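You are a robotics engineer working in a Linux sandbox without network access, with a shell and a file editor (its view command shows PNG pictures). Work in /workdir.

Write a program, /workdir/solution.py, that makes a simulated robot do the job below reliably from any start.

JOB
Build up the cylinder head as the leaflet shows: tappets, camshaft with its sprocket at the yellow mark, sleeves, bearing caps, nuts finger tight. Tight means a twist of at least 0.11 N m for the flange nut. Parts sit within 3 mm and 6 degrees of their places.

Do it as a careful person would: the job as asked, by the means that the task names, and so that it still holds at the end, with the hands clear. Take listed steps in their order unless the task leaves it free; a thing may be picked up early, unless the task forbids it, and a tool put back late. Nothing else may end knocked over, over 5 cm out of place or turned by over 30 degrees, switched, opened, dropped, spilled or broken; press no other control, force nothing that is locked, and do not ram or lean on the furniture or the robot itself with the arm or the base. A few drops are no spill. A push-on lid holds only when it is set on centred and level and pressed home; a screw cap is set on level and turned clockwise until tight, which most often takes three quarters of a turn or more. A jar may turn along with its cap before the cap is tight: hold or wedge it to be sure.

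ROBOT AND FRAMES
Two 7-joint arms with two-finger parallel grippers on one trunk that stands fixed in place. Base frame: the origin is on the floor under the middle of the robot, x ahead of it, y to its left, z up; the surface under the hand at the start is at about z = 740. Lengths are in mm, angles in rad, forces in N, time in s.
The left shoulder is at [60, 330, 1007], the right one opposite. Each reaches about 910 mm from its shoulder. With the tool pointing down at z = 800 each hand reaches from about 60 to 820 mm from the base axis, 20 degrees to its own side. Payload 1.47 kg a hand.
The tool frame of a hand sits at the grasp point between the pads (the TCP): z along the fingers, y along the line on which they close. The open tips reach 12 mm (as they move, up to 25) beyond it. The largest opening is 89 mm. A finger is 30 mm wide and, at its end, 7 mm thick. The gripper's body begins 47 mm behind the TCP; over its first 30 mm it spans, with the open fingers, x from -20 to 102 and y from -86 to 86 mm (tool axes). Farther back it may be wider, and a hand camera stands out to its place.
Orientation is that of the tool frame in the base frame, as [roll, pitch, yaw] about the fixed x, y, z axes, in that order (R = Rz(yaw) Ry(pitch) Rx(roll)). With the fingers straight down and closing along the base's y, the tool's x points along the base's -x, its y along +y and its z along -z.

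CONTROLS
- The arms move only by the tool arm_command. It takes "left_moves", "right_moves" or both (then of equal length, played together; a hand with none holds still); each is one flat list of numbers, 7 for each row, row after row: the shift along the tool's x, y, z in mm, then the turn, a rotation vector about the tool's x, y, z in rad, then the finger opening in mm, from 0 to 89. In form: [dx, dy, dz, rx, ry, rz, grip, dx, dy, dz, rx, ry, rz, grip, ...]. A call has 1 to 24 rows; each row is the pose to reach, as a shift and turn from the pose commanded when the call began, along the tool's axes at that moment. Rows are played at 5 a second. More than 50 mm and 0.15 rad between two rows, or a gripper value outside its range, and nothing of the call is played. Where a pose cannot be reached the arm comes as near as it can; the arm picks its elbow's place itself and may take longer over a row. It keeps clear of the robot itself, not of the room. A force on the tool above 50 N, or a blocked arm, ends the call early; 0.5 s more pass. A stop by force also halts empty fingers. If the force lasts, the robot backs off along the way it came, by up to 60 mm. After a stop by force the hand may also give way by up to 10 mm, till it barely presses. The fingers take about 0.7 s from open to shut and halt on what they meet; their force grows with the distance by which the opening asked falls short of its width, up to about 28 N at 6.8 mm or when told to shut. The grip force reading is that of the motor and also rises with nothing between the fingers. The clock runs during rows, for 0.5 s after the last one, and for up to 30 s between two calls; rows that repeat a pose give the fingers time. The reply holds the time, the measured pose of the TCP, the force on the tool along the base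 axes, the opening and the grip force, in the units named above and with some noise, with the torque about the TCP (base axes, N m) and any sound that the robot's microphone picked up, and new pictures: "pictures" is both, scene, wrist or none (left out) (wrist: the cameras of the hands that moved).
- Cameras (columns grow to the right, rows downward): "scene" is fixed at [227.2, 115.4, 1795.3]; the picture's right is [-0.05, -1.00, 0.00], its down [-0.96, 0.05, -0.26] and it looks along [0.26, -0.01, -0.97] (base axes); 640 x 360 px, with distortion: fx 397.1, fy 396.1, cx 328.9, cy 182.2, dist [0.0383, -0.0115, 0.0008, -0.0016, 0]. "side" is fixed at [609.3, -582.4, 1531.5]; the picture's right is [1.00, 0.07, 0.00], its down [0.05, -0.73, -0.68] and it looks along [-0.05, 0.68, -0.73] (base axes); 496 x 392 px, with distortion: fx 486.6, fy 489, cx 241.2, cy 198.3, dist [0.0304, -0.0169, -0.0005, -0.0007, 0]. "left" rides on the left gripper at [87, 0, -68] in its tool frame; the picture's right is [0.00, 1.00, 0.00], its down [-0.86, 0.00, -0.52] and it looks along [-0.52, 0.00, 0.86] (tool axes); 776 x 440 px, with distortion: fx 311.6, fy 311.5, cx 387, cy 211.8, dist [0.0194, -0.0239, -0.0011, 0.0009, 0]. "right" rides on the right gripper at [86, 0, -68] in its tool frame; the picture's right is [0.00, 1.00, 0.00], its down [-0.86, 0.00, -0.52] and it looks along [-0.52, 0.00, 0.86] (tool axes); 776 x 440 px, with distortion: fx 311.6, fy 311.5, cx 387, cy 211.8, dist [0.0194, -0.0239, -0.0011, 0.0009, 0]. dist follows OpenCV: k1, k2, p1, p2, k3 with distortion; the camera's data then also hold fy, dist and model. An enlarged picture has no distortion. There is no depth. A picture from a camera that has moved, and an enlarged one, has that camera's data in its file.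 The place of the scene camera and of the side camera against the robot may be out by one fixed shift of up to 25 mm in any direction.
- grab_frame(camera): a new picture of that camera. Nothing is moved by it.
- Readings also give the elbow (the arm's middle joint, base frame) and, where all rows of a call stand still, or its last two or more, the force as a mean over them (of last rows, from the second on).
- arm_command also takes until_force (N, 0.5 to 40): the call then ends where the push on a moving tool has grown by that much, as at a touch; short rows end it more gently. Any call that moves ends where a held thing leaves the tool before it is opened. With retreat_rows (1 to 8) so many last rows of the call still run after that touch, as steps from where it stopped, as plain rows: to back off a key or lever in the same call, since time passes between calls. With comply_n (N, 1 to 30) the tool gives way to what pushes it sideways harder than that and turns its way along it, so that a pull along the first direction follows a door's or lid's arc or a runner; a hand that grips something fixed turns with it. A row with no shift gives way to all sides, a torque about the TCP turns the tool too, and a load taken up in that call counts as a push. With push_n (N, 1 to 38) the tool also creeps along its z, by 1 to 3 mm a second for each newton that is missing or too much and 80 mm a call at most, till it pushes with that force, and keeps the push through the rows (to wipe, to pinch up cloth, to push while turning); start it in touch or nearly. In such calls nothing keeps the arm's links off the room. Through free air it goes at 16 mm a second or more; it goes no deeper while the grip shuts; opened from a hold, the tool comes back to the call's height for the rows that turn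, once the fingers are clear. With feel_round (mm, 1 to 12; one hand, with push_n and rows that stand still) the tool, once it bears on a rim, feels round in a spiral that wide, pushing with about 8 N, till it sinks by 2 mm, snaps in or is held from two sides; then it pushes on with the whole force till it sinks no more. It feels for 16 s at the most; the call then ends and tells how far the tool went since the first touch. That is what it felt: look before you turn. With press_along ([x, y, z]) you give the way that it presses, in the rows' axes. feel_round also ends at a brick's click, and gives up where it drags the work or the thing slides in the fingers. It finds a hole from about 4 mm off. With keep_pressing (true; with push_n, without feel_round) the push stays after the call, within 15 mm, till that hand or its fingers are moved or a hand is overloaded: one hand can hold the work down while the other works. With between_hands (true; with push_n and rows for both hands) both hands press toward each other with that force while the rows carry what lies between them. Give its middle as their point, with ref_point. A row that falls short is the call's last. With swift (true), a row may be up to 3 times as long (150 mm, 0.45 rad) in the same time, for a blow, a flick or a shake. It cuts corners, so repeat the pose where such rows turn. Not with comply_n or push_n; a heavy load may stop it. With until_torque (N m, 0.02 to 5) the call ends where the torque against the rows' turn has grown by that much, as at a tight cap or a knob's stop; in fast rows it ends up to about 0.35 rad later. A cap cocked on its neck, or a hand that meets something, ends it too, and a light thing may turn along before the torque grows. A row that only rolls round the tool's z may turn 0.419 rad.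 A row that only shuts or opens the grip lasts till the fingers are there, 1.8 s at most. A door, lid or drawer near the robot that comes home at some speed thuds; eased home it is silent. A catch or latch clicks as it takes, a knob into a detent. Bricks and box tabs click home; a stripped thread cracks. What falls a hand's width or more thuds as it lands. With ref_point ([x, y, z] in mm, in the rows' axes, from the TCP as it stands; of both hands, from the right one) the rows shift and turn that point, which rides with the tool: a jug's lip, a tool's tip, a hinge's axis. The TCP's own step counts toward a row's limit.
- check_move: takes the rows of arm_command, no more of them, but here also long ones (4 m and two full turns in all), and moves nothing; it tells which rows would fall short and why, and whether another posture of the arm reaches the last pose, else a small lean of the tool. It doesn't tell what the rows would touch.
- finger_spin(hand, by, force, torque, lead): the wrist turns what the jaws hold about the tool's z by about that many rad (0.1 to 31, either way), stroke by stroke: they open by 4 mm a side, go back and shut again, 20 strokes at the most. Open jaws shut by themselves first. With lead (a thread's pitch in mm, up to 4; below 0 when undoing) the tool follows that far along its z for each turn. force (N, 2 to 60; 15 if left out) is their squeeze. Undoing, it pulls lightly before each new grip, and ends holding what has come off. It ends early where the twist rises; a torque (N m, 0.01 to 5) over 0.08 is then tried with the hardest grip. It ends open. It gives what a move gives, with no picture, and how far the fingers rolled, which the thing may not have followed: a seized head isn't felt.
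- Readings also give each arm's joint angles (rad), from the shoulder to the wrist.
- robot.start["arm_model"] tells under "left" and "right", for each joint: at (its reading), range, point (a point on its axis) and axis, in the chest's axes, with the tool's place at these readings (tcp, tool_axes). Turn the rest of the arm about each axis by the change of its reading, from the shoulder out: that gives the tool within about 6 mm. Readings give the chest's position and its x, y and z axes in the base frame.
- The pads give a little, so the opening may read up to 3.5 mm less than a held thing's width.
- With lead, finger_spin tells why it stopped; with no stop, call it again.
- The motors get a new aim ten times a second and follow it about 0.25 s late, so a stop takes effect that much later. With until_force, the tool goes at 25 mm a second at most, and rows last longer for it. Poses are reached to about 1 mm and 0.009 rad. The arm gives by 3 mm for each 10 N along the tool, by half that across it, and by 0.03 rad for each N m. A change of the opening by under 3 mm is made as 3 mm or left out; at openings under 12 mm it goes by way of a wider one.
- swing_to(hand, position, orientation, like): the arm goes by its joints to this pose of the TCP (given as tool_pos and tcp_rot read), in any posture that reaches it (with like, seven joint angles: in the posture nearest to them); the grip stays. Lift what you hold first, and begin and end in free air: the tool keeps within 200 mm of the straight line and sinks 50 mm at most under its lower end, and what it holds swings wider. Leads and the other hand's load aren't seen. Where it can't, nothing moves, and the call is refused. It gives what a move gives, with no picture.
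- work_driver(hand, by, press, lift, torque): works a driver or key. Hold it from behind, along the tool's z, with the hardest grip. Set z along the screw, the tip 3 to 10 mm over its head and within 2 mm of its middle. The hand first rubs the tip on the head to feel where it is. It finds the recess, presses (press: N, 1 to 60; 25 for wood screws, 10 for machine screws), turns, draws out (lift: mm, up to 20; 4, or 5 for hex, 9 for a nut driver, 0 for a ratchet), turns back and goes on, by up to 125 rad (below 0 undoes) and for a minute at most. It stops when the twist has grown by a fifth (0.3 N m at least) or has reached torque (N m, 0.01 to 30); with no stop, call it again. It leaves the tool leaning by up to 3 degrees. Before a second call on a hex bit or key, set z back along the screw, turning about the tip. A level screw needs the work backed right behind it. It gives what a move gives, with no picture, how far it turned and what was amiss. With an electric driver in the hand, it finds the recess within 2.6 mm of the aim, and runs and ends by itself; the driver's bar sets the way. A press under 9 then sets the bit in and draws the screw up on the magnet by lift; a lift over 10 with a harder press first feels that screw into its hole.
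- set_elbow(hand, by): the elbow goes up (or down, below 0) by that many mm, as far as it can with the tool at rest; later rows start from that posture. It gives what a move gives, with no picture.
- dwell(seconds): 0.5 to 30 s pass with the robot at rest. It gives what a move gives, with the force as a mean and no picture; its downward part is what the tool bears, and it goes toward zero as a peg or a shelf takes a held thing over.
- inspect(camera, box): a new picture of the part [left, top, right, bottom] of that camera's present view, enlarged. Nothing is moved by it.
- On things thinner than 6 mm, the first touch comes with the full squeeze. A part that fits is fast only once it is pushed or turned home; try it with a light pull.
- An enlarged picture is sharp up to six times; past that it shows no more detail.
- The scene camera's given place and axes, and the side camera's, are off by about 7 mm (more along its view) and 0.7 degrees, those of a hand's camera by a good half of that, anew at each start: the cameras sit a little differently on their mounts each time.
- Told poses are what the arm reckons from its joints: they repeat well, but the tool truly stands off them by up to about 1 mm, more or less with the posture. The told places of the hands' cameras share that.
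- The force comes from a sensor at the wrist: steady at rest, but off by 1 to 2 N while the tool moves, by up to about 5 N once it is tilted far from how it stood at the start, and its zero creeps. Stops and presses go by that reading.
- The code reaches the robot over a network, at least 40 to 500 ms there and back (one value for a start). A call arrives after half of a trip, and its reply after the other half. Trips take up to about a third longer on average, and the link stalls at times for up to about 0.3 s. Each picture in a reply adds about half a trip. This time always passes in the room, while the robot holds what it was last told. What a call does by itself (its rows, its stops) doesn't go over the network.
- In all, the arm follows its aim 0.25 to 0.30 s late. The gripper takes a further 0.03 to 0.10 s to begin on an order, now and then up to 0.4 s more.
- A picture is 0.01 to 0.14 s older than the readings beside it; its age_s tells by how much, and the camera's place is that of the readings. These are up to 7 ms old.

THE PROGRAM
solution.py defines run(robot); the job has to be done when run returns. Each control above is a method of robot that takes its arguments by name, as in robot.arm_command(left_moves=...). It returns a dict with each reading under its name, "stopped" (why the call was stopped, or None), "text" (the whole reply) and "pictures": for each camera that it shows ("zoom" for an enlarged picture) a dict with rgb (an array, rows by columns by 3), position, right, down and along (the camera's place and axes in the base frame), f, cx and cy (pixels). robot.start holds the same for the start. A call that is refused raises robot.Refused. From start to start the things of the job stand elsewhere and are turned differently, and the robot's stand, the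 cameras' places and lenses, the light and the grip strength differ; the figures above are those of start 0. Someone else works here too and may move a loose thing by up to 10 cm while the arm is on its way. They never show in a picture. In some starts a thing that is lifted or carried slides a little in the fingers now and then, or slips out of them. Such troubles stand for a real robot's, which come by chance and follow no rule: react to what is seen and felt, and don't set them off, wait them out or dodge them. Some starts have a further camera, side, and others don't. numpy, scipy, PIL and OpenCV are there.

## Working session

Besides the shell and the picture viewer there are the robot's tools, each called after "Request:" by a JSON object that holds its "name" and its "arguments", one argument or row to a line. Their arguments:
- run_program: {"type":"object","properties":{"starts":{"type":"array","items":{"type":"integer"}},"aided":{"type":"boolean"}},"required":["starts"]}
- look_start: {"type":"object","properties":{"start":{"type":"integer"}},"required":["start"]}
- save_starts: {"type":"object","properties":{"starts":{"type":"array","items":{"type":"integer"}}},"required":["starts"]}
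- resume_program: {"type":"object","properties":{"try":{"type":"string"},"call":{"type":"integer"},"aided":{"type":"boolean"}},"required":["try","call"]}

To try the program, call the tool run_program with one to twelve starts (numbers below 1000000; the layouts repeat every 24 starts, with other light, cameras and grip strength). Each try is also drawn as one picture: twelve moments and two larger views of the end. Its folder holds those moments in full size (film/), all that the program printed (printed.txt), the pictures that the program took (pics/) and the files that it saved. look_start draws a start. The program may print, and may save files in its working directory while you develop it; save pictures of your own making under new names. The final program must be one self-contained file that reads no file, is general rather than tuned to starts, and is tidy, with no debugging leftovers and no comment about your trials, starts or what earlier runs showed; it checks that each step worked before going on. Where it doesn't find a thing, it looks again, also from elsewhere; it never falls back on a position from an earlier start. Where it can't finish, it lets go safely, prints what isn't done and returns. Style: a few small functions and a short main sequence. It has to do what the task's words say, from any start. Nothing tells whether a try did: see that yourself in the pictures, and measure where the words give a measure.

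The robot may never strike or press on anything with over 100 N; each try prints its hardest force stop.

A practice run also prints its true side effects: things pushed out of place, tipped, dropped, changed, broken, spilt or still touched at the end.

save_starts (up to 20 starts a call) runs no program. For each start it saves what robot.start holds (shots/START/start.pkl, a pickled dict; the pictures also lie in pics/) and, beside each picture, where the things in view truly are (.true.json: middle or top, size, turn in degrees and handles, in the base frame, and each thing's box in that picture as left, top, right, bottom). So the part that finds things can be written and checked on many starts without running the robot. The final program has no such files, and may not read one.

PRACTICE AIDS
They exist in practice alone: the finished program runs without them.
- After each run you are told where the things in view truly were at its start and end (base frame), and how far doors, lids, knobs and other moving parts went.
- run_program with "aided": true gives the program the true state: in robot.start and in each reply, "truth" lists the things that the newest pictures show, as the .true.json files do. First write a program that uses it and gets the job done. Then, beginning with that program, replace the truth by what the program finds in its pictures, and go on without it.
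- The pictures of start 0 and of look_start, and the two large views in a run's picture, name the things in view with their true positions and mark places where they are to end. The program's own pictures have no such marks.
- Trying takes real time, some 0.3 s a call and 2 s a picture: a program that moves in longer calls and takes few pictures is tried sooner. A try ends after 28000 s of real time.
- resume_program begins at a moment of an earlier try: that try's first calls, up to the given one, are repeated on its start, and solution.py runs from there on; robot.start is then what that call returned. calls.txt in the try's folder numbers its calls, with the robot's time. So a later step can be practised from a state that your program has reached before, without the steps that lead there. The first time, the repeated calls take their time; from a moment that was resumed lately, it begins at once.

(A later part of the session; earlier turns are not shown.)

```bash
cd /workdir; cat src/f_work.py
```

```text
# ---------------------------------------------------------------- picking and placing

PINCHED = np.array([2, 1, 0.1, 0.005, 0.03, 0.01])    # how far a part can be from where the fingers took it, in tool axes
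SLID = np.array([6, 1, 6, 0.005, 0.15, 0.01])         # the same once it has slid between the pads
ON_BENCH = np.array([2, 2, 1, 0.001, 0.001, 0.004])   # how far the head can be from where an arm reckons it
SEATED = np.array([0.25, 0.25, 5, 0.01, 0.01, 0.03])


def look_at(hand, shape, pose):
    size = norm(np.ptp(shape.edges[:, :3], axis=0))
    return hand.look(shape.middle(pose), min(250, 40 + 1.5 * size))


def holds(plan):
    return plan.hand.grip == 0 and -4 < plan.hand.gap - plan.grasp.width < 1.5


def see_loose(cell, plan):
    """The part's exact pose, seen from just above it. One that was seen from two sides after a fall may be hidden now."""
    hand, part, known = plan.hand, plan.part, list(cell.loose)
    take_stock(hand, cell, Overhead(hand.look(), part.middle, 120))
    if cell.loose != known:
        raise Trouble("a part has been moved")
    cell.loose.remove(part)
    view = look_at(hand, part.shape, part.pose)
    pose, score = locate(view, part.shape, part.pose, 8, blockers=within(120, part.middle, cell.solids()))[0]
    if score > 0.38 and norm(to_twist(inv(part.pose) @ pose)[3:]) < 0.3:
        return pose @ inv(part.pose) @ plan.start
    if part in cell.found:
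        raise Trouble(f"the {part.shape.name} is no longer where it was")
    return plan.start


def reach_down(plan, height, step):
    if plan.hand.feel(raised(plan.start @ plan.grasp.pose, height), step=step):
        raise Trouble(f"the hand met something above the {plan.part.shape.name}")


def pick(cell, plan):
    """Take the part and lift it."""
    hand, grasp, tool = plan.hand, plan.grasp, plan.start @ plan.grasp.pose
    hand.grip = grasp.width + grasp.spare
    hand.travel(raised(tool, max(45, CLEAR - tool[2, 3])))
    reach_down(plan, 40, 5.0)
    plan.start = see_loose(cell, plan)
    reach_down(plan, 25, 5.0)
    hand.settle(hand.aim)
    reach_down(plan, 0, 2.5)
    hand.set_grip(0)
    if hand.gap > 8 and plan.on_bench:   # a part that is only laid aside may turn in the closing fingers
        plan.grasp = replace(grasp, width=hand.gap)
    if not holds(plan):
        raise Trouble(f"the fingers missed the {plan.part.shape.name}")
    plan.held = inv(hand.pose) @ plan.start
    hand.move(raised(hand.aim, 20), step=7.0)


def carry(cell, plan, goal):
    """Bring the tool to this pose, keeping the held part low where the arm can."""
    hand, way = plan.hand, plan_way(cell, plan, goal)
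    if all(hand.comfort(step) > -2 for step in way):
        hand.move(*way, goal, step=20.0)
    else:
        hand.travel(goal, 20.0)


def see_held(plan):
    """Measure how the part sits in the fingers now."""
    hand, shape = plan.hand, plan.part.shape
    view = look_at(hand, shape, hand.pose @ plan.held)
    guess, pads = hand.pose @ plan.held, hand.pose @ frame(z=20)
    still, still_score = refine(view, shape, guess, PINCHED, 1.5, axes=pads)
    slid, slid_score = refine(view, shape, refine(view, shape, guess, SLID, 4.0, axes=pads)[0], SLID, 1.0, axes=pads)
    doubt = max(0.1, 0.05 * abs(apart(slid, view.pose) - apart(still, view.pose)))   # a picture tells little about depth
    enough = 0.25 if shape is NUT else 0.38
    has_slid = slid_score > still_score + doubt and (apart(slid, still) > 1.5 or still_score < enough)
    pose, score = (slid, slid_score) if has_slid else (still, still_score)
    if score < enough or not holds(plan):
        raise Trouble(f"the {shape.name} is not in the fingers as it was taken")
    plan.held = inv(hand.pose) @ pose


def see_head(cell, hand, view, blockers):
    """The head's pose in this picture, which takes out the arm's and the camera's own errors."""
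    pose, score = refine(view, HEAD, hand.head, ON_BENCH, 2.0, cell.built(hand.head) + blockers)
    return pose if score > 0.4 else hand.head


def lower(plan):
    """Lower the part onto its seat until it may be let go; tells whether it went that far."""
    hand, release = plan.hand, plan.home[2, 3] + plan.drop
    hand.feel(raised(plan.home, plan.drop))
    if hand.pose[2, 3] > release + 1.5 and holds(plan):
        hand.feel_round()
    if hand.pose[2, 3] < release - 1.5:
        hand.move(raised(hand.aim, release - hand.aim[2, 3]), step=5.0)
    return hand.pose[2, 3] < release + 1.5 and holds(plan)


def insert(cell, plan):
    """Line the part up over its seat and bring it on."""
    hand, shape = plan.hand, plan.part.shape
    seat, entry = inv(cell.head) @ plan.goal, HANDLING[shape].entry
    plan.home = hand.head @ seat @ inv(plan.held)
    carry(cell, plan, raised(plan.home, entry + 10))
    for _ in range(3):
        see_held(plan)
        head = see_head(cell, hand, hand.look(apply(plan.goal, [0, 0, entry]), 220), shape.placed(hand.pose @ plan.held))
        plan.home = head @ seat @ inv(plan.held)
        hand.settle(raised(plan.home, entry + 3))
        if start_thread(plan) if shape is NUT else lower(plan):
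            return
        above = raised(plan.home, entry + 10)
        hand.move(raised(hand.aim, (above - hand.aim)[2, 3]), above, step=7.0)
    raise Trouble(f"the {shape.name} does not go onto its seat")


def let_go(plan):
    plan.hand.set_grip(plan.grasp.width + 7)
    plan.hand.move(raised(plan.hand.aim, 45), step=10.0)


def take_anew(cell, plan, height):
    """Grip the part again where it stands this high above its seat."""
    cell.clear_for(plan.hand).grip = plan.grasp.width + 9
    plan.hand.travel(raised(plan.home, height + 25))
    plan.hand.feel(raised(plan.home, height))
    plan.hand.set_grip(0)


def set_down(cell, plan):
    """Put the part down at its goal on the bench if it is still held, and open the fingers."""
    try:
        if plan.held is not None and holds(plan):
            tool = plan.goal @ inv(plan.held)
            carry(cell, plan, raised(tool, 25))
            for force in 3.0, 5.0, 7.0:
                if plan.hand.pose[2, 3] > tool[2, 3] + 7:
                    plan.hand.feel(raised(tool, -8), force, 1.5)
    except Trouble:
        if holds(plan):
            raise
    let_go(plan)


def see_seated(cell, seat, likeness=0.45):
    """How far the part stands above its seat, as seen from here or else from either side; infinite if it is not there."""
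    hand, shape = cell.at_work, seat.shape
    for side in 0, -120, 120:
        if side:
            hand, poses = vantage(cell, [apply(cell.head, [seat.pose[0, 3] + side, -30, 330])], 0.54)
            hand.travel(poses[0])
        view = hand.look(apply(hand.head @ seat.pose, [0, 0, shape.face]), 250 if shape is CAMSHAFT else 150)
        head = see_head(cell, hand, view, shape.placed(hand.head @ seat.pose))
        blockers = HEAD.placed(head) + cell.built(head)
        guesses = [head @ seat.pose @ frame(z=z, yaw=turn) for z in (0, 4, 8, 14) for turn in (NUT.turns if shape is NUT else [0])]
        pose, score = max((refine(view, shape, guess, SEATED, 1.5, blockers) for guess in guesses), key=lambda fit: fit[1])
        if score > likeness:
            return (pose - head @ seat.pose)[2, 3]
    return np.inf


def drop_anew(hand, tool, stud):
    """Lift a sleeve that has caught on the lip of its bore, turn it a little and let it fall again."""
    wide, lifted = hand.grip, raised(tool, 10)
    hand.feel(tool)
    hand.set_grip(0)
    hand.move(lifted, max((spun(lifted, turn, stud) for turn in (-0.3, 0.3)), key=hand.comfort), step=3.0)
    hand.set_grip(wide)


def press_home(cell, seat):
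    """Press on the part with the finger tips. Gives how far it is then felt or seen to stand above its seat."""
    hand, grasp = plan_press(cell, seat)
    cell.clear_for(hand).grip = 2 * grasp.width
    hand.travel(raised(hand.head @ grasp.pose, 35))
    view = hand.look(apply(hand.head @ seat.pose, [0, 0, 0]), 220)
    head = see_head(cell, hand, view, seat.shape.placed(hand.head @ seat.pose))
    tool = head @ grasp.pose
    hand.settle(raised(tool, 25))
    hand.feel(raised(tool, 9))
    hand.set_grip(grasp.width)
    hand.feel(raised(tool, -1))
    for force in 22, 28, 33, 38:
        hand.bear_down(force, tool[2, 3] - 3)
        felt = (hand.pose - tool)[2, 3]
        if felt < 0.8 or hand.gap > grasp.width + 1.7:
            break
    hand.play(hand.line(hand.aim, hand.pose, 6.0))
    hand.set_grip(2 * grasp.width)
    if seat.shape is SLEEVE and felt > 3:
        drop_anew(hand, tool, (head @ seat.pose)[:3, 3])
    hand.move(raised(hand.aim, 40), step=10.0)
    return max(felt - 0.6, see_seated(cell, seat))


# ---------------------------------------------------------------- turning a nut

PITCH = 1.25
TIGHT = 0.12   # N m beyond what the free thread takes


class Turning:
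    """A hand on a nut that is on its stud. Angles count clockwise from where a stroke begins."""

    def __init__(self, plan):
        self.hand, self.grasp = plan.hand, inv(plan.held)
        self.nut = raised(plan.home @ plan.held, (self.hand.aim - plan.home)[2, 3])

    @property
    def angle(self):
        return -heading(inv(self.nut) @ self.hand.aim @ inv(self.grasp))

    def path(self, angle, push=0.0):
        angles = np.linspace(self.angle, angle, 2 + int(abs(angle - self.angle) / 0.135))[1:]
        return [raised(self.nut, -push - PITCH * a / (2 * np.pi)) @ frame(yaw=-a) @ self.grasp for a in angles]

    def turn(self, by, push=0.0, **options):
        """Turn on, at most to the end of the stroke; tells whether that was stopped."""
        if self.angle > STROKE - 0.03:
            self.grip_anew()
        return self.hand.play(self.path(min(STROKE, self.angle + by), push), **options)

    def grip_anew(self):
        """Open, go back by one flat and shut again."""
        self.nut = raised(self.nut, -PITCH / 6)
        back = self.path(0.0)
        stopped = self.hand.play([self.hand.aim] + back + back[-1:] * 2, [22.0] * (len(back) + 2) + [0.0])
        if stopped or not 10 < self.hand.gap < 15.5:
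            raise Trouble("the fingers lost the nut")

    def twist(self):
        """The torque on the tool about the stud."""
        lever = (self.hand.pose - self.nut)[:3, 3] / 1000
        return self.hand.reading("torque")[2] + np.cross(lever, self.hand.reading("wrist_force"))[2]

    def idle_twist(self):
        """What the twist reads with the fingers off the nut, since the sensor's zero creeps."""
        readings = []
        for _ in range(3):
            self.hand.set_grip(22)
            readings.append(self.twist())
        self.hand.set_grip(0)
        return np.mean(readings)


def start_thread(plan):
    """Set the nut on its stud and turn it by one flat; tells whether it then holds against a light pull."""
    hand = plan.hand
    if not hand.feel(raised(plan.home, 1), 4.0, 1.5):
        return False
    Turning(plan).turn(STROKE, push=3.0)
    resting = raised(hand.aim, 3.3)
    hand.play([resting] + [raised(resting, 4)] * 3)
    caught = (hand.pose - resting)[2, 3] < 1.5 and holds(plan)
    if caught:
        hand.play([resting] * 2)
    return caught


def screw_down(plan):
    """Run the started nut down and tighten it; tells whether the twist was reached."""
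    hand, turning = plan.hand, Turning(plan)
    free = [(turning.idle_twist(), 13.0)] * 3
    for _ in range(55):
        snug = turning.turn(STROKE, until_torque=0.15)
        twist, gap = np.median(free, axis=0)
        free.append((turning.twist(), hand.gap))
        if snug or turning.twist() > twist + 0.08:
            twists = []
            for _ in range(5):
                turning.turn(np.radians(4))
                twists.append(turning.twist() - twist)
            if np.mean(twists[2:]) > TIGHT or hand.gap > gap + 0.9:
                return np.mean(twists[2:]) > TIGHT
    return False


def tighten(cell, seat, plan):
    """Screw the nut down, taking it anew until it is tight and home. Gives how far it then stands above its seat."""
    for _ in range(5):
        try:
            tight = holds(plan) and screw_down(plan)
        except Trouble:
            tight = False
        felt = (plan.hand.pose - plan.home)[2, 3] if tight else np.inf
        let_go(plan)
        height = min(felt, see_seated(cell, seat))
        if height == np.inf or tight and height < 3:
            return height
        take_anew(cell, plan, min(height, HANDLING[NUT].entry))
    raise Trouble("the nut does not get tight")


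# ---------------------------------------------------------------- one part from the bench to its seat

def fetch(cell, seat):
    """Bring a part onto the seat; after a step that failed, look about and begin again."""
    for _ in range(14):
        plan = choose(cell, seat)
        cell.clear_for(plan.hand).park()
        try:
            pick(cell, plan)
            if not plan.on_bench:
                insert(cell, plan)
                return plan
        except Trouble:
            plan.goal = plan.start
            plan.hand.shunned.append(plan.hand.aim)
        slipped = plan.home is not None and not holds(plan) and norm((plan.hand.pose - plan.home)[:2, 3]) < 40
        set_down(cell, plan)
        if slipped and see_seated(cell, seat, 0.58) < HANDLING[seat.shape].entry + 2:
            return plan
        search_for(cell, plan.part.shape, [plan.part.shape.middle(plan.goal)])
    raise Trouble(f"no {seat.shape.name} could be brought onto its seat")


def bring_home(cell, seat, plan):
    """Let the part go and help it down if need be. Gives how far it then stands above its seat."""
    let_go(plan)
    height = np.inf if seat.shape is SLEEVE else see_seated(cell, seat)
    for _ in range(4):
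        if 4 < height < 30 and seat.shape is CAP:
            take_anew(cell, plan, height)
            plan.hand.feel_round()
            let_go(plan)
            height = see_seated(cell, seat)
        if height > 1.2 and HANDLING[seat.shape].presses:
            height = press_home(cell, seat)
    return height


def mount(cell, seat):
    """Fit a part on the seat; where it is then not found there, look for it and begin again."""
    for _ in range(4):
        plan = fetch(cell, seat)
        height = (tighten if seat.shape is NUT else bring_home)(cell, seat, plan)
        if height < np.inf:
            break
        search_for(cell, seat.shape, [seat.shape.middle(plan.goal)])
    if height > 3:
        raise Trouble(f"the {seat.shape.name} is not home")
    cell.mounted.append(seat)
```

```bash
cd /workdir; cat src/c_hand.py; cat src/g_main.py
```

```text
# ---------------------------------------------------------------- the arms

CLEAR, CRUISE = 918.0, 955.0   # TCP heights at which the fingers, and all that they may hold, are above the studs


def attitude(yaw, lean=0.0, roll=0.0):
    """Fingers down with the camera towards `yaw`, tips swung that way by `lean` and sideways by `roll`."""
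    return frame(yaw=yaw, pitch=-lean, roll=np.pi + roll)


class Hand:
    """One arm with its gripper and camera."""

    def __init__(self, robot, side):
        self.robot, self.side = robot, side
        self.note(robot.start)
        self.outward = 1 if side == "left" else -1
        self.shoulder = np.array(robot.start["chest position"]) + [60, 330 * self.outward, 0]
        self.grip = 89.0   # `aim` and `grip` are what the arm and the fingers were last told, `pose` and `gap` what they read
        self.correction = np.eye(4)
        self.lens = View(robot.start["pictures"][side], self.correction)
        self.mount = inv(self.pose) @ self.lens.told
        self.rest = frame(300, 400 * self.outward, 1120) @ attitude(0)
        self.head, self.shunned = None, []   # the head as this arm reckons it, and poses at which a step failed

    def reading(self, name):
        return np.array(self.reply[f"{self.side}_{name}"])

    def note(self, reply):
        self.reply = reply
        self.aim = self.pose = frame(*self.reading("tool_pos"), *self.reading("tcp_rot")[::-1])
        self.gap = float(self.reading("finger_gap"))

    def order(self, control, **arguments):
        try:
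            self.note(control(**arguments))
        except self.robot.Refused as refusal:
            raise Trouble(f"the {self.side} arm refused: {refusal}") from refusal

    def bearing(self, pose):
        return np.arctan2(*(pose[:3, 3] - self.shoulder)[1::-1])

    def winding(self, pose):
        """How far the wrist is turned from having the camera face away from the shoulder."""
        return heading(frame(yaw=-self.bearing(pose)) @ pose)

    def line(self, start, goal, step):
        """Poses at most `step` apart on the straight way to `goal`."""
        first, last = (np.array([*pose[:3, 3], self.bearing(pose) + self.winding(pose), np.arcsin(-pose[2, 0]),
                                 np.arctan2(-pose[2, 1], -pose[2, 2])]) for pose in (start, goal))
        count = 1 + int(max(apart(start, goal) / step, norm((last - first)[3:]) / 0.13))
        return [frame(*values) @ attitude(0) for values in np.linspace(first, last, count + 1)[1:]]

    def comfort(self, pose):
        """Room left (as mm) before the arm is stretched, folded up, against the trunk, straight in the wrist or wound up."""
        axis = pose[:3, 2]
        flange = pose[:3, 3] - 247 * axis - self.shoulder
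        outward = unit(flange - axis * (flange @ axis))
        wrist = flange - 76 * outward
        span, level = norm(wrist), norm(wrist[:2])
        slope = np.arctan2(wrist[2], level) - np.arccos(np.clip((span ** 2 + 34700) / (702.4 * span), -1, 1)) - 0.22
        forearm = np.r_[np.cos(slope) * wrist[:2] / level, np.sin(slope)]
        return min(644 - span, level - 200, flange[0] - 120, 150 * (forearm @ outward - 0.3), 500 * (-0.45 - axis[2]),
                   100 * (2.85 - abs(self.winding(pose))))

    def within_reach(self, pose):
        """The pose, moved towards or away from the shoulder as far as the arm needs."""
        way = np.r_[unit((pose[:3, 3] - self.shoulder)[:2]), 0]
        shifted = (frame(*way * by) @ pose for by in sorted(range(-300, 301, 5), key=abs))
        return next((p for p in shifted if self.comfort(p) > 5), pose)

    def play(self, poses, grips=None, **options):
        """One row for each pose; tells whether the call was stopped."""
        back, grips = inv(self.aim), grips or [self.grip] * len(poses)
        rows = [float(v) for pose, grip in zip(poses, grips) for v in (*to_twist(back @ pose), grip)]
        self.order(self.robot.arm_command, **{f"{self.side}_moves": rows}, **options)
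        stopped = self.reply["stopped"] is not None
        self.aim, self.grip = self.pose if stopped or "push_n" in options else poses[-1], grips[-1]
        return stopped

    def move(self, *goals, step=45.0):
        """Go straight from pose to pose through free air."""
        path = [pose for start, goal in zip((self.aim, *goals), goals) for pose in self.line(start, goal, step)]
        for first in range(0, len(path), 24):
            if self.play(path[first:first + 24]):
                raise Trouble(f"the {self.side} arm was {self.reply['stopped']}")
        lag = to_twist(inv(self.aim) @ self.pose)
        self.aim = self.aim @ from_twist(lag if norm(lag[:3]) > 1.5 else 0.35 * lag)

    def feel(self, goal, force=6.0, step=2.5):
        """Go slowly to the pose; tells whether something was met on the way."""
        path = self.line(self.aim, goal, step)
        return any(self.play(path[first:first + 24], until_force=force) for first in range(0, len(path), 24))

    def feel_round(self):
        """Circle under a light push until what is held sinks into its seat."""
        self.play([self.aim] * 2, push_n=10.0, feel_round=3.0, press_along=(-self.aim[2, :3]).tolist())

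    def bear_down(self, force, floor):
        """Push straight down in small steps, easing off any side load, but no lower than `floor`."""
        for _ in range(20):
            load = self.reading("wrist_force")
            step = frame(*0.25 * load[:2], -min(4.0, 0.6 * (force - load[2]) + 0.5))
            if load[2] > force - 1 or self.pose[2, 3] < floor or self.play([step @ self.aim] * 2):
                return

    def set_grip(self, gap):
        self.play([self.aim], [np.clip(gap, 0.0, 89.0)])

    def settle(self, goal):
        """Go to the pose and take out what the arm falls short by."""
        for allowed in 2, 2, 3:
            self.move(goal, step=20.0)
            if apart(self.pose, goal) > 0.9:
                self.play([goal] * 2)
            if apart(self.pose, goal) < allowed:
                return
        raise Trouble(f"the {self.side} arm fell short")

    def way_up(self, pose):
        clear = raised(pose, max(0.0, CLEAR - pose[2, 3]))
        return [clear, self.within_reach(raised(clear, max(0.0, CRUISE - clear[2, 3])))]

    def cross(self, goal, step=45.0):
        """Go up, and across to this high pose on a way that stays within reach."""
        clear, high = self.way_up(self.pose)
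        self.move(clear, high, *map(self.within_reach, self.line(high, goal, step)), step=step)

    def travel(self, goal, step=45.0):
        """Go up, across and down to the pose; where the arm does not follow, begin again from a fresh posture."""
        clear, high = self.way_up(goal)
        for _ in range(2):
            self.cross(high, step)
            if apart(self.pose, high) < 20:
                return self.move(clear, goal, step=step)
            self.park()
        raise Trouble(f"the {self.side} arm fell short")

    def swing_to_rest(self):
        """Take a fresh posture, elbow up and wrist unwound; where there is no way to it, try from farther out."""
        swivel = -self.outward * float(self.bearing(self.rest))
        for _ in range(3):
            with suppress(Trouble):
                return self.order(self.robot.swing_to, hand=self.side, position=self.rest[:3, 3].tolist(),
                                  orientation=[np.pi, 0.0, 0.0], like=[swivel, -0.7, 0.0, 2.2, 0.0, 1.6, swivel])
            with suppress(Trouble):
                self.play([frame(ahead) @ self.aim for ahead in (40, 80)])
                self.order(self.robot.set_elbow, hand=self.side, by=150.0)

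    def park(self):
        if apart(self.pose, self.rest) > 10:
            self.cross(self.rest)
            self.swing_to_rest()

    def look(self, at=None, width=None):
        """A picture, enlarged to about `width` mm around the point `at` if that is given."""
        if at is None:
            picture = self.robot.grab_frame(camera=self.side)["pictures"][self.side]
        else:
            self.lens.pose = self.pose @ self.mount @ self.correction
            size = self.lens.size
            half = size * np.clip(width / self.lens.pixel_size(at) / size[0], 1 / 6, 0.9) / 2
            centre = np.clip(self.lens.project([at])[0], half, size - half)
            box = [int(v) for v in (*(centre - half), *(centre + half))]
            picture = self.robot.inspect(camera=self.side, box=box)["pictures"]["zoom"]
        view = View(picture, self.correction)
        self.pose = view.told @ inv(self.mount)
        view.fingers = [solid.moved(self.pose) for solid in finger_solids(self.gap)]
        return view

    def camera_over(self, point, height, yaw=0.0, lean=0.54):
        """The tool pose, within reach, that has the camera `height` above the point."""
        turned = attitude(yaw, lean)
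        return self.within_reach(frame(*point + [0, 0, height] - (turned @ self.mount)[:3, 3]) @ turned)


# ---------------------------------------------------------------- finding the head

def fit_head(hand, guess, play):
    """The head's pose as one enlarged picture shows it; `play` is how far off the guess may be."""
    view = hand.look(apply(guess, [0, 0, 100]), 360)
    starts = [pose for by in (-8, 0, 8) for pose in search(view, HEAD, raised(guess, by), play, np.radians([-2, -1, 0, 1, 2]))]
    fits = [refine(view, HEAD, refine(view, HEAD, pose, FREE, 3.0)[0], FREE) for pose in starts]
    return view, *max(fits + [(guess, 0.0)], key=lambda fit: fit[1])


def find_head(hand):
    for x, y in (520, 40), (400, 40), (560, 200), (400, 200):
        hand.move(hand.camera_over(np.array([x, y * hand.outward, BENCH]), 470))
        view = hand.look()
        for pose in search(view, HEAD, frame(x + 60, 0, BENCH, -QUARTER), 330, np.radians(np.arange(-30, 31, 2)), count=3):
            pose = search(view, HEAD, pose, 30, np.radians([-2, -1, 0, 1, 2]))[0]
            _, pose, score = fit_head(hand, pose, 20)
            if score > 0.5:
                return frame(*pose[:2, 3], BENCH, heading(pose))
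    raise Trouble("the cylinder head was not found")


def calibrate(hand, guess):
    """See the head from several sides; find where it stands and how the camera really sits on the hand."""
    sightings = []
    for turn, lean, ahead in (0.0, 0.1, 60), (-1.1, 0.5, 0), (0.0, 0.7, -40), (1.1, 0.5, 0):
        yaw = hand.bearing(guess) * 0.7 + turn
        hand.move(hand.camera_over(apply(guess, [0, ahead, 0]), 370, yaw, lean))
        view, pose, score = fit_head(hand, guess, 20)
        if score > 0.5:
            points = HEAD.visible(pose, view.eye, view.fingers)[0][::5]
            points = points[view.inside(view.project(points))]
            sightings.append((view, apply(inv(pose), points), view.project(points), view.pixel_size(pose[:3, 3])))
    if len(sightings) < 3:
        raise Trouble(f"the {hand.side} camera did not see the head well")

    def misfit(values):
        head, correction = guess @ frame(*values[:4]), from_twist(values[4:])
        errors = [(view.project(apply(head, points), view.told @ correction) - pixels).ravel() * size / np.sqrt(len(points))
                  for view, points, pixels, size in sightings]
        return np.concatenate(errors + [[(head[2, 3] - BENCH) * 0.3], values[4:7] * 0.03, values[7:] * 20])

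    values = least_squares(misfit, np.zeros(10), x_scale=[1, 1, 1, 0.01, 1, 1, 1, 0.01, 0.01, 0.01]).x
    hand.head, hand.correction = guess @ frame(*values[:4]), from_twist(values[4:])


# ---------------------------------------------------------------- the job

def get_ready(cell):
    for hand in cell.hands:
        hand.swing_to_rest()
    cell.head = find_head(cell.hands[1])
    for hand in cell.hands[::-1]:
        calibrate(cell.clear_for(hand), cell.head)
    cell.head = cell.hands[0].head


def withdraw(hand):
    """Put down what is still held, right below, and take the hand away."""
    if hand.gap > hand.grip + 3:
        hand.feel(raised(hand.aim, BENCH + 20 - hand.aim[2, 3]), 4.0)
    hand.set_grip(hand.gap + 7)
    hand.park()


def run(robot):
    cell = Cell(robot)
    try:
        get_ready(cell)
        survey(cell)
        for seat in SEATS:
            mount(cell, seat)
            if seat.shape is CAMSHAFT:
                survey(cell)
    except Trouble as trouble:
        print(f"Stopped: {trouble}. Not done:", ", ".join(seat.shape.name for seat in SEATS[len(cell.mounted):]))
    for hand in cell.hands:
        try:
            withdraw(hand)
        except Trouble as trouble:
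            print(f"The {hand.side} hand is not clear: {trouble}")
```

```bash
cd /workdir; ls runs/053_start108 runs/053_start117; cat runs/053_start108/printed.txt; tail -n 230 runs/053_start108/calls.txt | cut -c1-200 | head -120; ls runs/053_start108/pics | tail -20
```

```text
runs/053_start108:
calls.txt
film
film.png
pics
printed.txt
solution.py

runs/053_start117:
calls.txt
film
film.png
pics
printed.txt
solution.py
Stopped: the nut does not get tight. Not done: nut, nut, nut, nut
274 553.4 s arm_command
275 555.4 s arm_command
276 560.6 s arm_command
277 560.9 s grab_frame
278 561.2 s inspect
279 563.0 s arm_command
280 564.0 s arm_command
281 565.2 s arm_command
282 568.2 s arm_command
283 569.5 s arm_command
284 570.9 s arm_command
285 576.2 s arm_command
286 576.5 s inspect
287 576.9 s inspect
288 578.0 s arm_command
289 579.2 s arm_command
290 582.6 s arm_command
291 583.9 s arm_command
292 585.7 s arm_command
293 587.5 s arm_command
294 588.8 s arm_command
295 589.0 s inspect
296 590.2 s arm_command
297 592.4 s arm_command
298 593.6 s arm_command
299 595.5 s arm_command
300 596.7 s arm_command
301 597.9 s arm_command
302 599.1 s arm_command
303 600.4 s arm_command
304 601.6 s arm_command
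305 602.8 s arm_command
306 604.0 s arm_command
307 605.2 s arm_command
308 606.8 s arm_command
309 608.0 s arm_command
310 609.8 s arm_command
311 610.1 s inspect
312 614.6 s arm_command
313 616.0 s swing_to
314 620.5 s arm_command
315 622.5 s arm_command
316 627.7 s arm_command
317 628.0 s grab_frame
318 628.3 s inspect
319 630.1 s arm_command
320 631.1 s arm_command
321 632.3 s arm_command
322 635.3 s arm_command
323 636.5 s arm_command
324 637.9 s arm_command
325 643.7 s arm_command
326 645.9 s arm_command
327 646.2 s inspect
328 646.5 s inspect
329 647.7 s arm_command
330 651.1 s arm_command
331 652.5 s arm_command
332 654.5 s arm_command
333 659.1 s arm_command
334 663.3 s swing_to
335 667.8 s arm_command
336 669.0 s arm_command
337 669.2 s inspect
338 671.2 s arm_command
339 672.4 s arm_command
340 674.6 s arm_command
341 675.8 s arm_command
342 677.6 s arm_command
343 678.8 s arm_command
344 680.0 s arm_command
345 681.2 s arm_command
346 682.4 s arm_command
347 683.6 s arm_command
348 685.3 s arm_command
349 686.5 s arm_command
350 688.3 s arm_command
351 688.5 s inspect
352 693.2 s arm_command
353 694.4 s swing_to
354 699.1 s arm_command
355 701.1 s arm_command
356 706.1 s arm_command
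357 706.4 s grab_frame
358 706.7 s inspect
359 708.6 s arm_command
360 709.6 s arm_command
361 710.8 s arm_command
362 713.8 s arm_command
363 715.2 s arm_command
364 716.6 s arm_command
365 722.4 s arm_command
366 722.6 s inspect
367 723.0 s inspect
368 724.1 s arm_command
369 727.4 s arm_command
370 730.4 s arm_command
371 731.5 s arm_command
372 732.7 s arm_command
373 734.5 s arm_command
374 734.8 s inspect
375 739.0 s arm_command
376 741.1 s swing_to
377 746.5 s arm_command
378 747.9 s arm_command
379 753.8 s arm_command
380 754.0 s grab_frame
381 754.4 s inspect
382 756.2 s arm_command
383 757.2 s arm_command
384 758.4 s arm_command
385 761.5 s arm_command
386 762.7 s arm_command
387 764.0 s arm_command
388 769.9 s arm_command
389 772.2 s arm_command
390 772.5 s inspect
391 772.9 s inspect
392 774.0 s arm_command
393 775.2 s arm_command
452_zoom.json
452_zoom.png
462_zoom.json
462_zoom.png
463_zoom.json
463_zoom.png
469_zoom.json
469_zoom.png
470_zoom.json
470_zoom.png
517_zoom.json
517_zoom.png
525_zoom.json
525_zoom.png
532_zoom.json
532_zoom.png
539_zoom.json
539_zoom.png
546_zoom.json
546_zoom.png
```

```bash
cd /workdir; cat dbuild.py; cat src/zdebug.txt; cat w/lg.py w/cp.py
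```

```text
#!/usr/bin/env python3
# dbuild.py [stop=N] [resume=run/cpNN.pkl] [extra=file]
import sys,glob,base64,pickle,py_compile
o=dict(a.split('=') for a in sys.argv[1:])
s=''.join(open(f).read() for f in sorted(glob.glob('/workdir/src/[a-z]_*.py')))
r=''
if 'resume' in o:b=open(o['resume'],'rb').read();r=base64.b64encode(b).decode();print('resume at call',pickle.loads(b)['call'])
s+=f"\nDROPS=[{o.get('drops','')}]\nSTOP={o.get('stop',99)}\nRESUME={r!r}\n"+open('/workdir/src/zdebug.txt').read()
if 'extra' in o:s+=open(o['extra']).read()
open('/workdir/solution.py','w').write(s);py_compile.compile('/workdir/solution.py',doraise=True)

# ======== debug hooks ========
import pickle,time,sys,base64,traceback,os
np.set_printoptions(precision=2,suppress=True,linewidth=190)
LOG=open('log.txt','w');T0=time.time();CALLS=[0];NPIC=[0];ROBOT=[None]
def log(*a):print(f'[{CALLS[0]}]',*a,file=LOG,flush=True)
DEBUG=log
def tw(p):return to_twist(p)*[1,1,1,57.3,57.3,57.3]
class Counting:
    def __init__(s,r):s.r=r;s.start=r.start;s.Refused=r.Refused
    def __getattr__(s,n):
        f=getattr(s.r,n)
        def g(**k):
            r=f(**k);CALLS[0]+=1;s.last=r;return r
        return g
_vi=View.__init__
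def vi(self,picture,correction,fingers=()):
    _vi(self,picture,correction);self.fingers=list(fingers);self.picture=picture;self.correction=correction
View.__init__=vi
_refine=refine
SHOW={'see_held','see_head','see_seated','see_loose'}
def overlay(view,shape,pose,blockers,name):
    im=view.picture['rgb'][:,:,::-1].copy()
    for u in view.project(shape.visible(pose,view.eye,view.fingers+list(blockers))[0]):
        if abs(u).max()<2000:cv2.circle(im,(int(u[0]*16),int(u[1]*16)),14,(0,255,0),-1,cv2.LINE_AA,4)
    cv2.putText(im,name,(5,15),0,.5,(0,0,255),1);cv2.imwrite(name+'.jpg',im)
def refine(view,shape,guess,slack,span=1.5,blockers=(),axes=None):
    pose,score=_refine(view,shape,guess,slack,span,blockers,axes)
    f=sys._getframe(1);names=[f.f_code.co_name,f.f_back.f_code.co_name]
    who=next((n for n in names if n in SHOW),None)
    if who:
        a=guess if axes is None else axes
        log('  fit',who,shape.name,'d',tw(inv(a)@pose@inv(guess)@a),'score %.2f'%score)
        name='v%04d_%s'%(CALLS[0],who)
        if who=='see_held' or score>getattr(view,'best',-1):
            view.best=score;overlay(view,shape,pose,blockers,name)
            pickle.dump(dict(pic={k:v for k,v in view.picture.items() if k!='rgb'},corr=view.correction,fingers=[(s.pose,s.half,s.radius) for s in view.fingers],
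              blockers=[(s.pose,s.half,s.radius) for s in blockers],shape=shape.name,guess=getattr(view,'guess0',guess),pose=pose,axes=axes,png=cv2.imencode('.png',view.picture['rgb'])[1]),open(name+'.pkl','wb'))
        view.guess0=getattr(view,'guess0',guess)
    return pose,score
_play=Hand.play
def play(self,poses,grips=None,**o):
    r=_play(self,poses,grips,**o);who=sys._getframe(1).f_code.co_name
    if r or who not in('move','turn','grip_anew','set_grip'):log('  play',who,self.side[0],len(poses),'err',(self.pose-poses[-1])[:3,3],'z %.1f'%self.pose[2,3],'F',self.reading('wrist_force'),'T',self.reading('torque'),'gap',self.gap,(self.reply['stopped'] or '')[:75], 'SOUND '+self.reply['text'][self.reply['text'].find('sound'):][:80].replace('\n',' ') if 'sound' in self.reply['text'] else '')
    return r
Hand.play=play
def wrap(name,before=None,after=None):
    f=globals()[name]
    def g(*a,**k):
        if before:before(*a,**k)
        try:r=f(*a,**k)
        except Trouble as e:
            if not getattr(e,'told',0):log('TROUBLE in',name,e);print('TROUBLE',CALLS[0],name,e);e.told=1
            raise
        if after:after(r,*a,**k)
        return r
    globals()[name]=g
def angles_of(pose):return np.array([np.arctan2(-pose[2, 1], -pose[2, 2]), np.arcsin(-pose[2, 0]), heading(pose)])
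def ang(p):return np.degrees(angles_of(p)).round()
wrap('pick',lambda c,p:log('PICK',p.part.shape.name,p.hand.side,'at',p.start[:2,3],ang(p.start@p.grasp.pose),'->',(inv(c.head)@p.goal)[:2,3].round(),ang(p.goal@p.grasp.pose),'drop',p.drop,'comfort %.0f %.0f'%(p.hand.comfort(p.start@p.grasp.pose),p.hand.comfort(p.goal@p.grasp.pose)),'t %.0f'%(time.time()-T0)))
wrap('insert',None,lambda r,c,p,*a:log('INSERTED joints',p.hand.reading('joint angles')))
wrap('press_home')
def truth(name):return [(t.get('centre'),t.get('tilt')) for t in getattr(ROBOT[0],'last',{}).get('truth',[]) if t['name'].endswith(name)]
wrap('set_down',lambda c,p:log('SETDOWN',p.goal[:3,3],'hand',p.hand.pose[:3,3],p.hand.gap,truth(p.part.shape.name)),lambda r,c,p:log('AFTER',truth(p.part.shape.name)))
wrap('choose')
wrap('see_seated',None,lambda r,*a:log('SEATED',np.round(r,2)))
wrap('calibrate',None,lambda r,h,g:log('CAL',h.side,h.head[:3,3],np.degrees(heading(h.head)).round(2),tw(h.correction)))
wrap('fit_head',None,lambda r,h,g,p:log('  fit_head',h.side,r[1][:3,3],np.degrees(heading(r[1])).round(2),round(r[2],2)))
wrap('take_stock',None,lambda r,h,c,*a:log('STOCK',[(p.shape.name[:3]+('' if p.upright else '~%.0f'%p.pose[2,2]),*p.middle[:2].astype(int).tolist()) for p in c.loose]))
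SH={s.name:s for s in(SMALL_TAPPET,LARGE_TAPPET,SLEEVE,CAP,NUT,CAMSHAFT)}
def pack(v):return dict(pic={k:x for k,x in v.picture.items() if k!='rgb'},corr=v.correction,fingers=[(s.pose,s.half,s.radius) for s in v.fingers],png=cv2.imencode('.jpg',v.picture['rgb'],[1,97])[1])
def unpack(d):return View(dict(d['pic'],rgb=cv2.imdecode(d['png'],1)),d['corr'],[Solid(*s) for s in d['fingers']])
def state(cell):return dict(call=CALLS[0],head=cell.head,found=[(p.shape.name,p.pose) for p in cell.found],loose=[(p.shape.name,p.pose) for p in cell.loose],mounted=[(p.shape.name,p.pose) for p in cell.mounted],rest=[(s.pose,s.half,s.radius) for s in cell.rest],
      at_work=cell.hands.index(cell.at_work),hands=[dict(head=h.head,correction=h.correction,mount=h.mount,grip=h.grip,lens={k:v for k,v in h.lens.picture.items() if k!='rgb'}) for h in cell.hands])
def checkpoint(cell):
    pickle.dump(dict(state(cell),views={k:pack(v) for k,v in cell.views.items()}),open('cp%02d.pkl'%len(cell.mounted),'wb'));log('CHECKPOINT',len(cell.mounted),'call',CALLS[0],'t %.0f'%(time.time()-T0))
def before_mount(c,s):
    checkpoint(c)
    if len(c.mounted)>=STOP:raise SystemExit
wrap('mount',before_mount)
SEEN=[]
_look=Hand.look
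def look(self,at=None,width=None):
    v=_look(self,at,width);f=sys._getframe(1);who=f.f_code.co_name
    if who in('examine','look_down','identify','see_loose','find_camshaft') and f.f_locals['cell'].at_work:
        SEEN.append(dict(pack(v),who=who,state=state(f.f_locals['cell']),at=at,lookout=f.f_locals.get('lookout'),shape=getattr(f.f_locals.get('shape'),'name',0),truth=ROBOT[0].last.get('truth'),side=self.side,tool=self.pose,gap=self.gap))
    return v
Hand.look=look
wrap('examine',None,lambda r,c,s,p:log('EXAMINE',s.name,p.round(),'->',None if r[0] is None else (s.middle(r[0]).round(1),r[0][:3,2].round(2)),'%.2f'%r[1],truth(s.name),'t %.0f'%(time.time()-T0)))
wrap('screw_down');wrap('tighten')
_run=run
def restore(robot):
    st=pickle.loads(base64.b64decode(RESUME));CALLS[0]=st['call']
    robot.start=dict(robot.start);robot.start['pictures']={s:dict(h['lens'],rgb=np.zeros((440,776,3),np.uint8)) for s,h in zip(('left','right'),st['hands'])}
    robot.start.setdefault('chest position',[0,0,1006.9])
    if 'left_tool_pos' not in robot.start or 'right_tool_pos' not in robot.start:
        r=robot.dwell(seconds=.5);robot.start.update({k:v for k,v in r.items() if k!='pictures'})
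    cell=Cell(robot);cell.head=st['head'];cell.found=[Part(SH[n],p) for n,p in st['found']];cell.views={k:unpack(d) for k,d in st['views'].items()};cell.at_work=cell.hands[st['at_work']]
    cell.loose=[next((q for q in cell.found if np.array_equal(q.pose,p)),Part(SH[n],p)) for n,p in st['loose']];cell.mounted=[Part(SH[n],p) for n,p in st['mounted']];cell.rest=[Solid(*s) for s in st['rest']]
    for h,d in zip(cell.hands,st['hands']):h.head,h.correction,h.mount,h.grip=d['head'],d['correction'],d['mount'],d['grip']
    return cell

_carry=carry;RNG=np.random.default_rng()
def carry(cell,plan,goal):
    n=len(cell.mounted);h=plan.hand
    if sys._getframe(1).f_code.co_name=='insert' and n in DROPS:
        DROPS.remove(n);goals=[*plan_way(cell,plan,goal),goal];path=[p for a,b in zip((h.aim,*goals),goals) for p in h.line(a,b,20.)]
        k=int(RNG.integers(1,min(22,len(path)-1)));at=apply(inv(cell.head),(path[k]@plan.held)[:3,3]).round();log('TESTDROP row',k,'of',len(path),at);print('TESTDROP',CALLS[0],n,at)
        h.play(path[:k+2],[h.grip]*(k-1)+[min(89,h.gap+8)]*3);h.set_grip(0);raise Trouble('test drop')
    return _carry(cell,plan,goal)
def run(robot):
    robot=ROBOT[0]=Counting(robot)
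    try:
        if RESUME:
            cell=restore(robot)
            if 'experiment' in globals():return experiment(cell)
            for seat in SEATS[len(cell.mounted):]:
                mount(cell,seat)
                if seat.shape is CAMSHAFT:survey(cell)
            for h in cell.hands:withdraw(h)
        else:_run(robot)
    except SystemExit:pass
    except Trouble as e:log(traceback.format_exc());print('STOPPED',e)
    finally:pickle.dump(SEEN,open('seen.pkl','wb'))
    print('real %.0f s'%(time.time()-T0))
#!/usr/bin/env python3
# lg.py run first last [all]
import sys,re
a,b=int(sys.argv[2]),int(sys.argv[3]);full=len(sys.argv)>4;last=set()
for l in open(f'/workdir/runs/{sys.argv[1]}/log.txt'):
    m=re.match(r'\[(\d+)\]',l);n=int(m[1]) if m else n
    if 'STOCK' in l:
        now=set(eval(l[l.find('STOCK')+6:]));l=f'[{n}] STOCK +{sorted(now-last)} -{sorted(last-now)}';last=now
    if a<=n<=b and (full or not re.search('  fit|turn a|  play',l)):print(l.rstrip()[:210])
import sys,os;os.chdir('/workdir')
exec(open('/workdir/w/dd.py').read())
np.set_printoptions(precision=2,suppress=True,linewidth=190)
def unpack(d):
    v=View(dict(d['pic'],rgb=cv2.imdecode(d['png'],1)),d['corr']);v.fingers=[Solid(*s) for s in d['fingers']];v.raw=cv2.imdecode(d['png'],1);return v
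def cp(run,n):
    st=pickle.load(open(f'runs/{run}/cp{n:02d}.pkl','rb'));c=cell_of(run,st);c.views={k:unpack(d) for k,d in st['views'].items()};c.call=st['call'];return c
def seen(run):return pickle.load(open(f'runs/{run}/seen.pkl','rb'))
def ang(p):return np.degrees(angles_of(p)).round()
def desc(pl):return pl and f"{pl.part.shape.name} {pl.hand.side} {pl.start[:2,3].round()} {ang(pl.start@pl.grasp.pose)}>{ang(pl.goal@pl.grasp.pose)} goal {pl.goal[:3,3].round()} d{pl.drop}"
```

```bash
cd /workdir; tail -n 112 runs/053_start108/calls.txt | awk '{printf "%s %s %s | ", $1,$2,$4} END{print ""}'; echo; tail -n 112 runs/053_start117/calls.txt | awk '{printf "%s %s %s | ", $1,$2,$4} END{print ""}'; ls runs/053_start117/pics | tail -20; python3 -c "
import cv2,glob,numpy as np
rows=[]
for r in ('108','117'):
    fs=sorted(glob.glob(f'runs/053_start{r}/pics/*_zoom.png'))[-7:]
    print(fs)
    rows+= [cv2.resize(cv2.imread(f),(480,272)) for f in fs]+[np.zeros((272,480,3),np.uint8)]
cv2.imwrite('w/m.png',np.vstack([np.hstack(rows[i:i+4]) for i in range(0,16,4)]))
"
```

```text
392 774.0 arm_command | 393 775.2 arm_command | 394 778.4 arm_command | 395 780.0 arm_command | 396 781.8 arm_command | 397 782.1 inspect | 398 787.7 arm_command | 399 789.0 swing_to | 400 793.5 arm_command | 401 794.6 arm_command | 402 800.5 arm_command | 403 800.8 grab_frame | 404 801.1 inspect | 405 802.9 arm_command | 406 803.9 arm_command | 407 805.1 arm_command | 408 808.3 arm_command | 409 809.5 arm_command | 410 810.9 arm_command | 411 816.7 arm_command | 412 818.5 arm_command | 413 818.7 inspect | 414 819.1 inspect | 415 820.2 arm_command | 416 822.1 arm_command | 417 824.5 arm_command | 418 826.1 arm_command | 419 828.9 arm_command | 420 829.1 inspect | 421 829.5 inspect | 422 830.7 arm_command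 | 423 832.2 arm_command | 424 834.6 arm_command | 425 836.2 arm_command | 426 837.4 arm_command | 427 839.3 arm_command | 428 840.3 arm_command | 429 841.3 arm_command | 430 842.6 arm_command | 431 846.4 arm_command | 432 848.8 arm_command | 433 852.8 arm_command | 434 855.2 arm_command | 435 859.0 arm_command | 436 861.4 arm_command | 437 865.1 arm_command | 438 867.5 arm_command | 439 872.1 arm_command | 440 874.8 arm_command | 441 878.5 arm_command | 442 880.9 arm_command | 443 884.8 arm_command | 444 887.2 arm_command | 445 891.0 arm_command | 446 893.4 arm_command | 447 897.3 arm_command | 448 899.7 arm_command | 449 903.4 arm_command | 450 905.8 arm_command | 451 909.8 arm_command | 452 912.2 arm_command | 453 915.9 arm_command | 454 918.3 arm_command | 455 922.1 arm_command | 456 924.5 arm_command | 457 928.2 arm_command | 458 930.7 arm_command | 459 934.4 arm_command | 460 936.8 arm_command | 461 940.5 arm_command | 462 942.9 arm_command | 463 946.9 arm_command | 464 948.5 arm_command | 465 950.5 arm_command | 466 950.8 inspect | 467 952.7 arm_command | 468 953.9 arm_command | 469 956.9 arm_command | 470 958.1 arm_command | 471 959.3 arm_command | 472 961.1 arm_command | 473 961.4 inspect | 474 963.1 arm_command | 475 964.3 arm_command | 476 967.3 arm_command | 477 968.5 arm_command | 478 969.7 arm_command | 479 971.7 arm_command | 480 971.9 inspect | 481 973.6 arm_command | 482 974.9 arm_command | 483 977.9 arm_command | 484 979.1 arm_command | 485 980.3 arm_command | 486 982.3 arm_command | 487 982.5 inspect | 488 984.2 arm_command | 489 985.4 arm_command | 490 988.5 arm_command | 491 989.7 arm_command | 492 990.9 arm_command | 493 992.9 arm_command | 494 993.1 inspect | 495 994.8 arm_command | 496 996.0 arm_command | 497 999.0 arm_command | 498 1000.2 arm_command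 | 499 1001.7 arm_command | 500 1002.9 arm_command | 501 1007.9 arm_command | 502 1009.6 swing_to | 503 1010.9 arm_command | 

393 731.7 arm_command | 394 733.4 arm_command | 395 737.3 arm_command | 396 738.4 arm_command | 397 738.5 inspect | 398 740.3 arm_command | 399 741.4 arm_command | 400 741.5 inspect | 401 774.7 arm_command | 402 776.2 swing_to | 403 781.3 arm_command | 404 783.3 arm_command | 405 788.1 arm_command | 406 788.3 grab_frame | 407 788.5 inspect | 408 790.1 arm_command | 409 791.0 arm_command | 410 793.7 arm_command | 411 794.8 arm_command | 412 796.1 arm_command | 413 801.9 arm_command | 414 803.8 arm_command | 415 803.9 inspect | 416 804.1 inspect | 417 805.1 arm_command | 418 806.2 arm_command | 419 809.4 arm_command | 420 815.4 arm_command | 421 817.5 arm_command | 422 817.6 inspect | 423 817.9 inspect | 424 818.9 arm_command | 425 820.0 arm_command | 426 823.1 arm_command | 427 824.2 arm_command | 428 825.9 arm_command | 429 826.1 inspect | 430 831.0 arm_command | 431 832.3 swing_to | 432 836.8 arm_command | 433 838.1 arm_command | 434 843.0 arm_command | 435 843.1 grab_frame | 436 843.4 inspect | 437 845.0 arm_command | 438 845.9 arm_command | 439 848.6 arm_command | 440 849.7 arm_command | 441 851.0 arm_command | 442 856.7 arm_command | 443 859.6 arm_command | 444 859.7 inspect | 445 860.0 inspect | 446 861.0 arm_command | 447 862.1 arm_command | 448 863.5 arm_command | 449 865.9 arm_command | 450 867.4 arm_command | 451 868.4 arm_command | 452 870.0 arm_command | 453 870.9 arm_command | 454 871.7 arm_command | 455 872.8 arm_command | 456 876.4 arm_command | 457 877.5 arm_command | 458 878.4 arm_command | 459 879.3 arm_command | 460 880.2 arm_command | 461 881.1 arm_command | 462 882.0 arm_command | 463 883.5 arm_command | 464 887.3 arm_command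 | 465 888.4 arm_command | 466 890.1 arm_command | 467 890.2 inspect | 468 891.8 arm_command | 469 892.9 arm_command | 470 895.6 arm_command | 471 896.7 arm_command | 472 897.8 arm_command | 473 899.5 arm_command | 474 899.6 inspect | 475 901.1 arm_command | 476 902.2 arm_command | 477 904.9 arm_command | 478 906.0 arm_command | 479 907.1 arm_command | 480 908.8 arm_command | 481 909.0 inspect | 482 910.5 arm_command | 483 911.6 arm_command | 484 914.3 arm_command | 485 915.4 arm_command | 486 917.1 arm_command | 487 918.9 arm_command | 488 919.1 inspect | 489 920.8 arm_command | 490 921.8 arm_command | 491 924.7 arm_command | 492 925.8 arm_command | 493 926.9 arm_command | 494 928.6 arm_command | 495 928.8 inspect | 496 930.3 arm_command | 497 931.4 arm_command | 498 934.3 arm_command | 499 935.4 arm_command | 500 936.7 arm_command | 501 937.8 arm_command | 502 941.9 arm_command | 503 942.9 swing_to | 504 944.0 arm_command | 
478_zoom.json
478_zoom.png
484_left.json
484_left.png
485_zoom.json
485_zoom.png
493_zoom.json
493_zoom.png
494_zoom.json
494_zoom.png
517_zoom.json
517_zoom.png
524_zoom.json
524_zoom.png
531_zoom.json
531_zoom.png
539_zoom.json
539_zoom.png
546_zoom.json
546_zoom.png
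['runs/053_start108/pics/469_zoom.png', 'runs/053_start108/pics/470_zoom.png', 'runs/053_start108/pics/517_zoom.png', 'runs/053_start108/pics/525_zoom.png', 'runs/053_start108/pics/532_zoom.png', 'runs/053_start108/pics/539_zoom.png', 'runs/053_start108/pics/546_zoom.png']
['runs/053_start117/pics/493_zoom.png', 'runs/053_start117/pics/494_zoom.png', 'runs/053_start117/pics/517_zoom.png', 'runs/053_start117/pics/524_zoom.png', 'runs/053_start117/pics/531_zoom.png', 'runs/053_start117/pics/539_zoom.png', 'runs/053_start117/pics/546_zoom.png']
```

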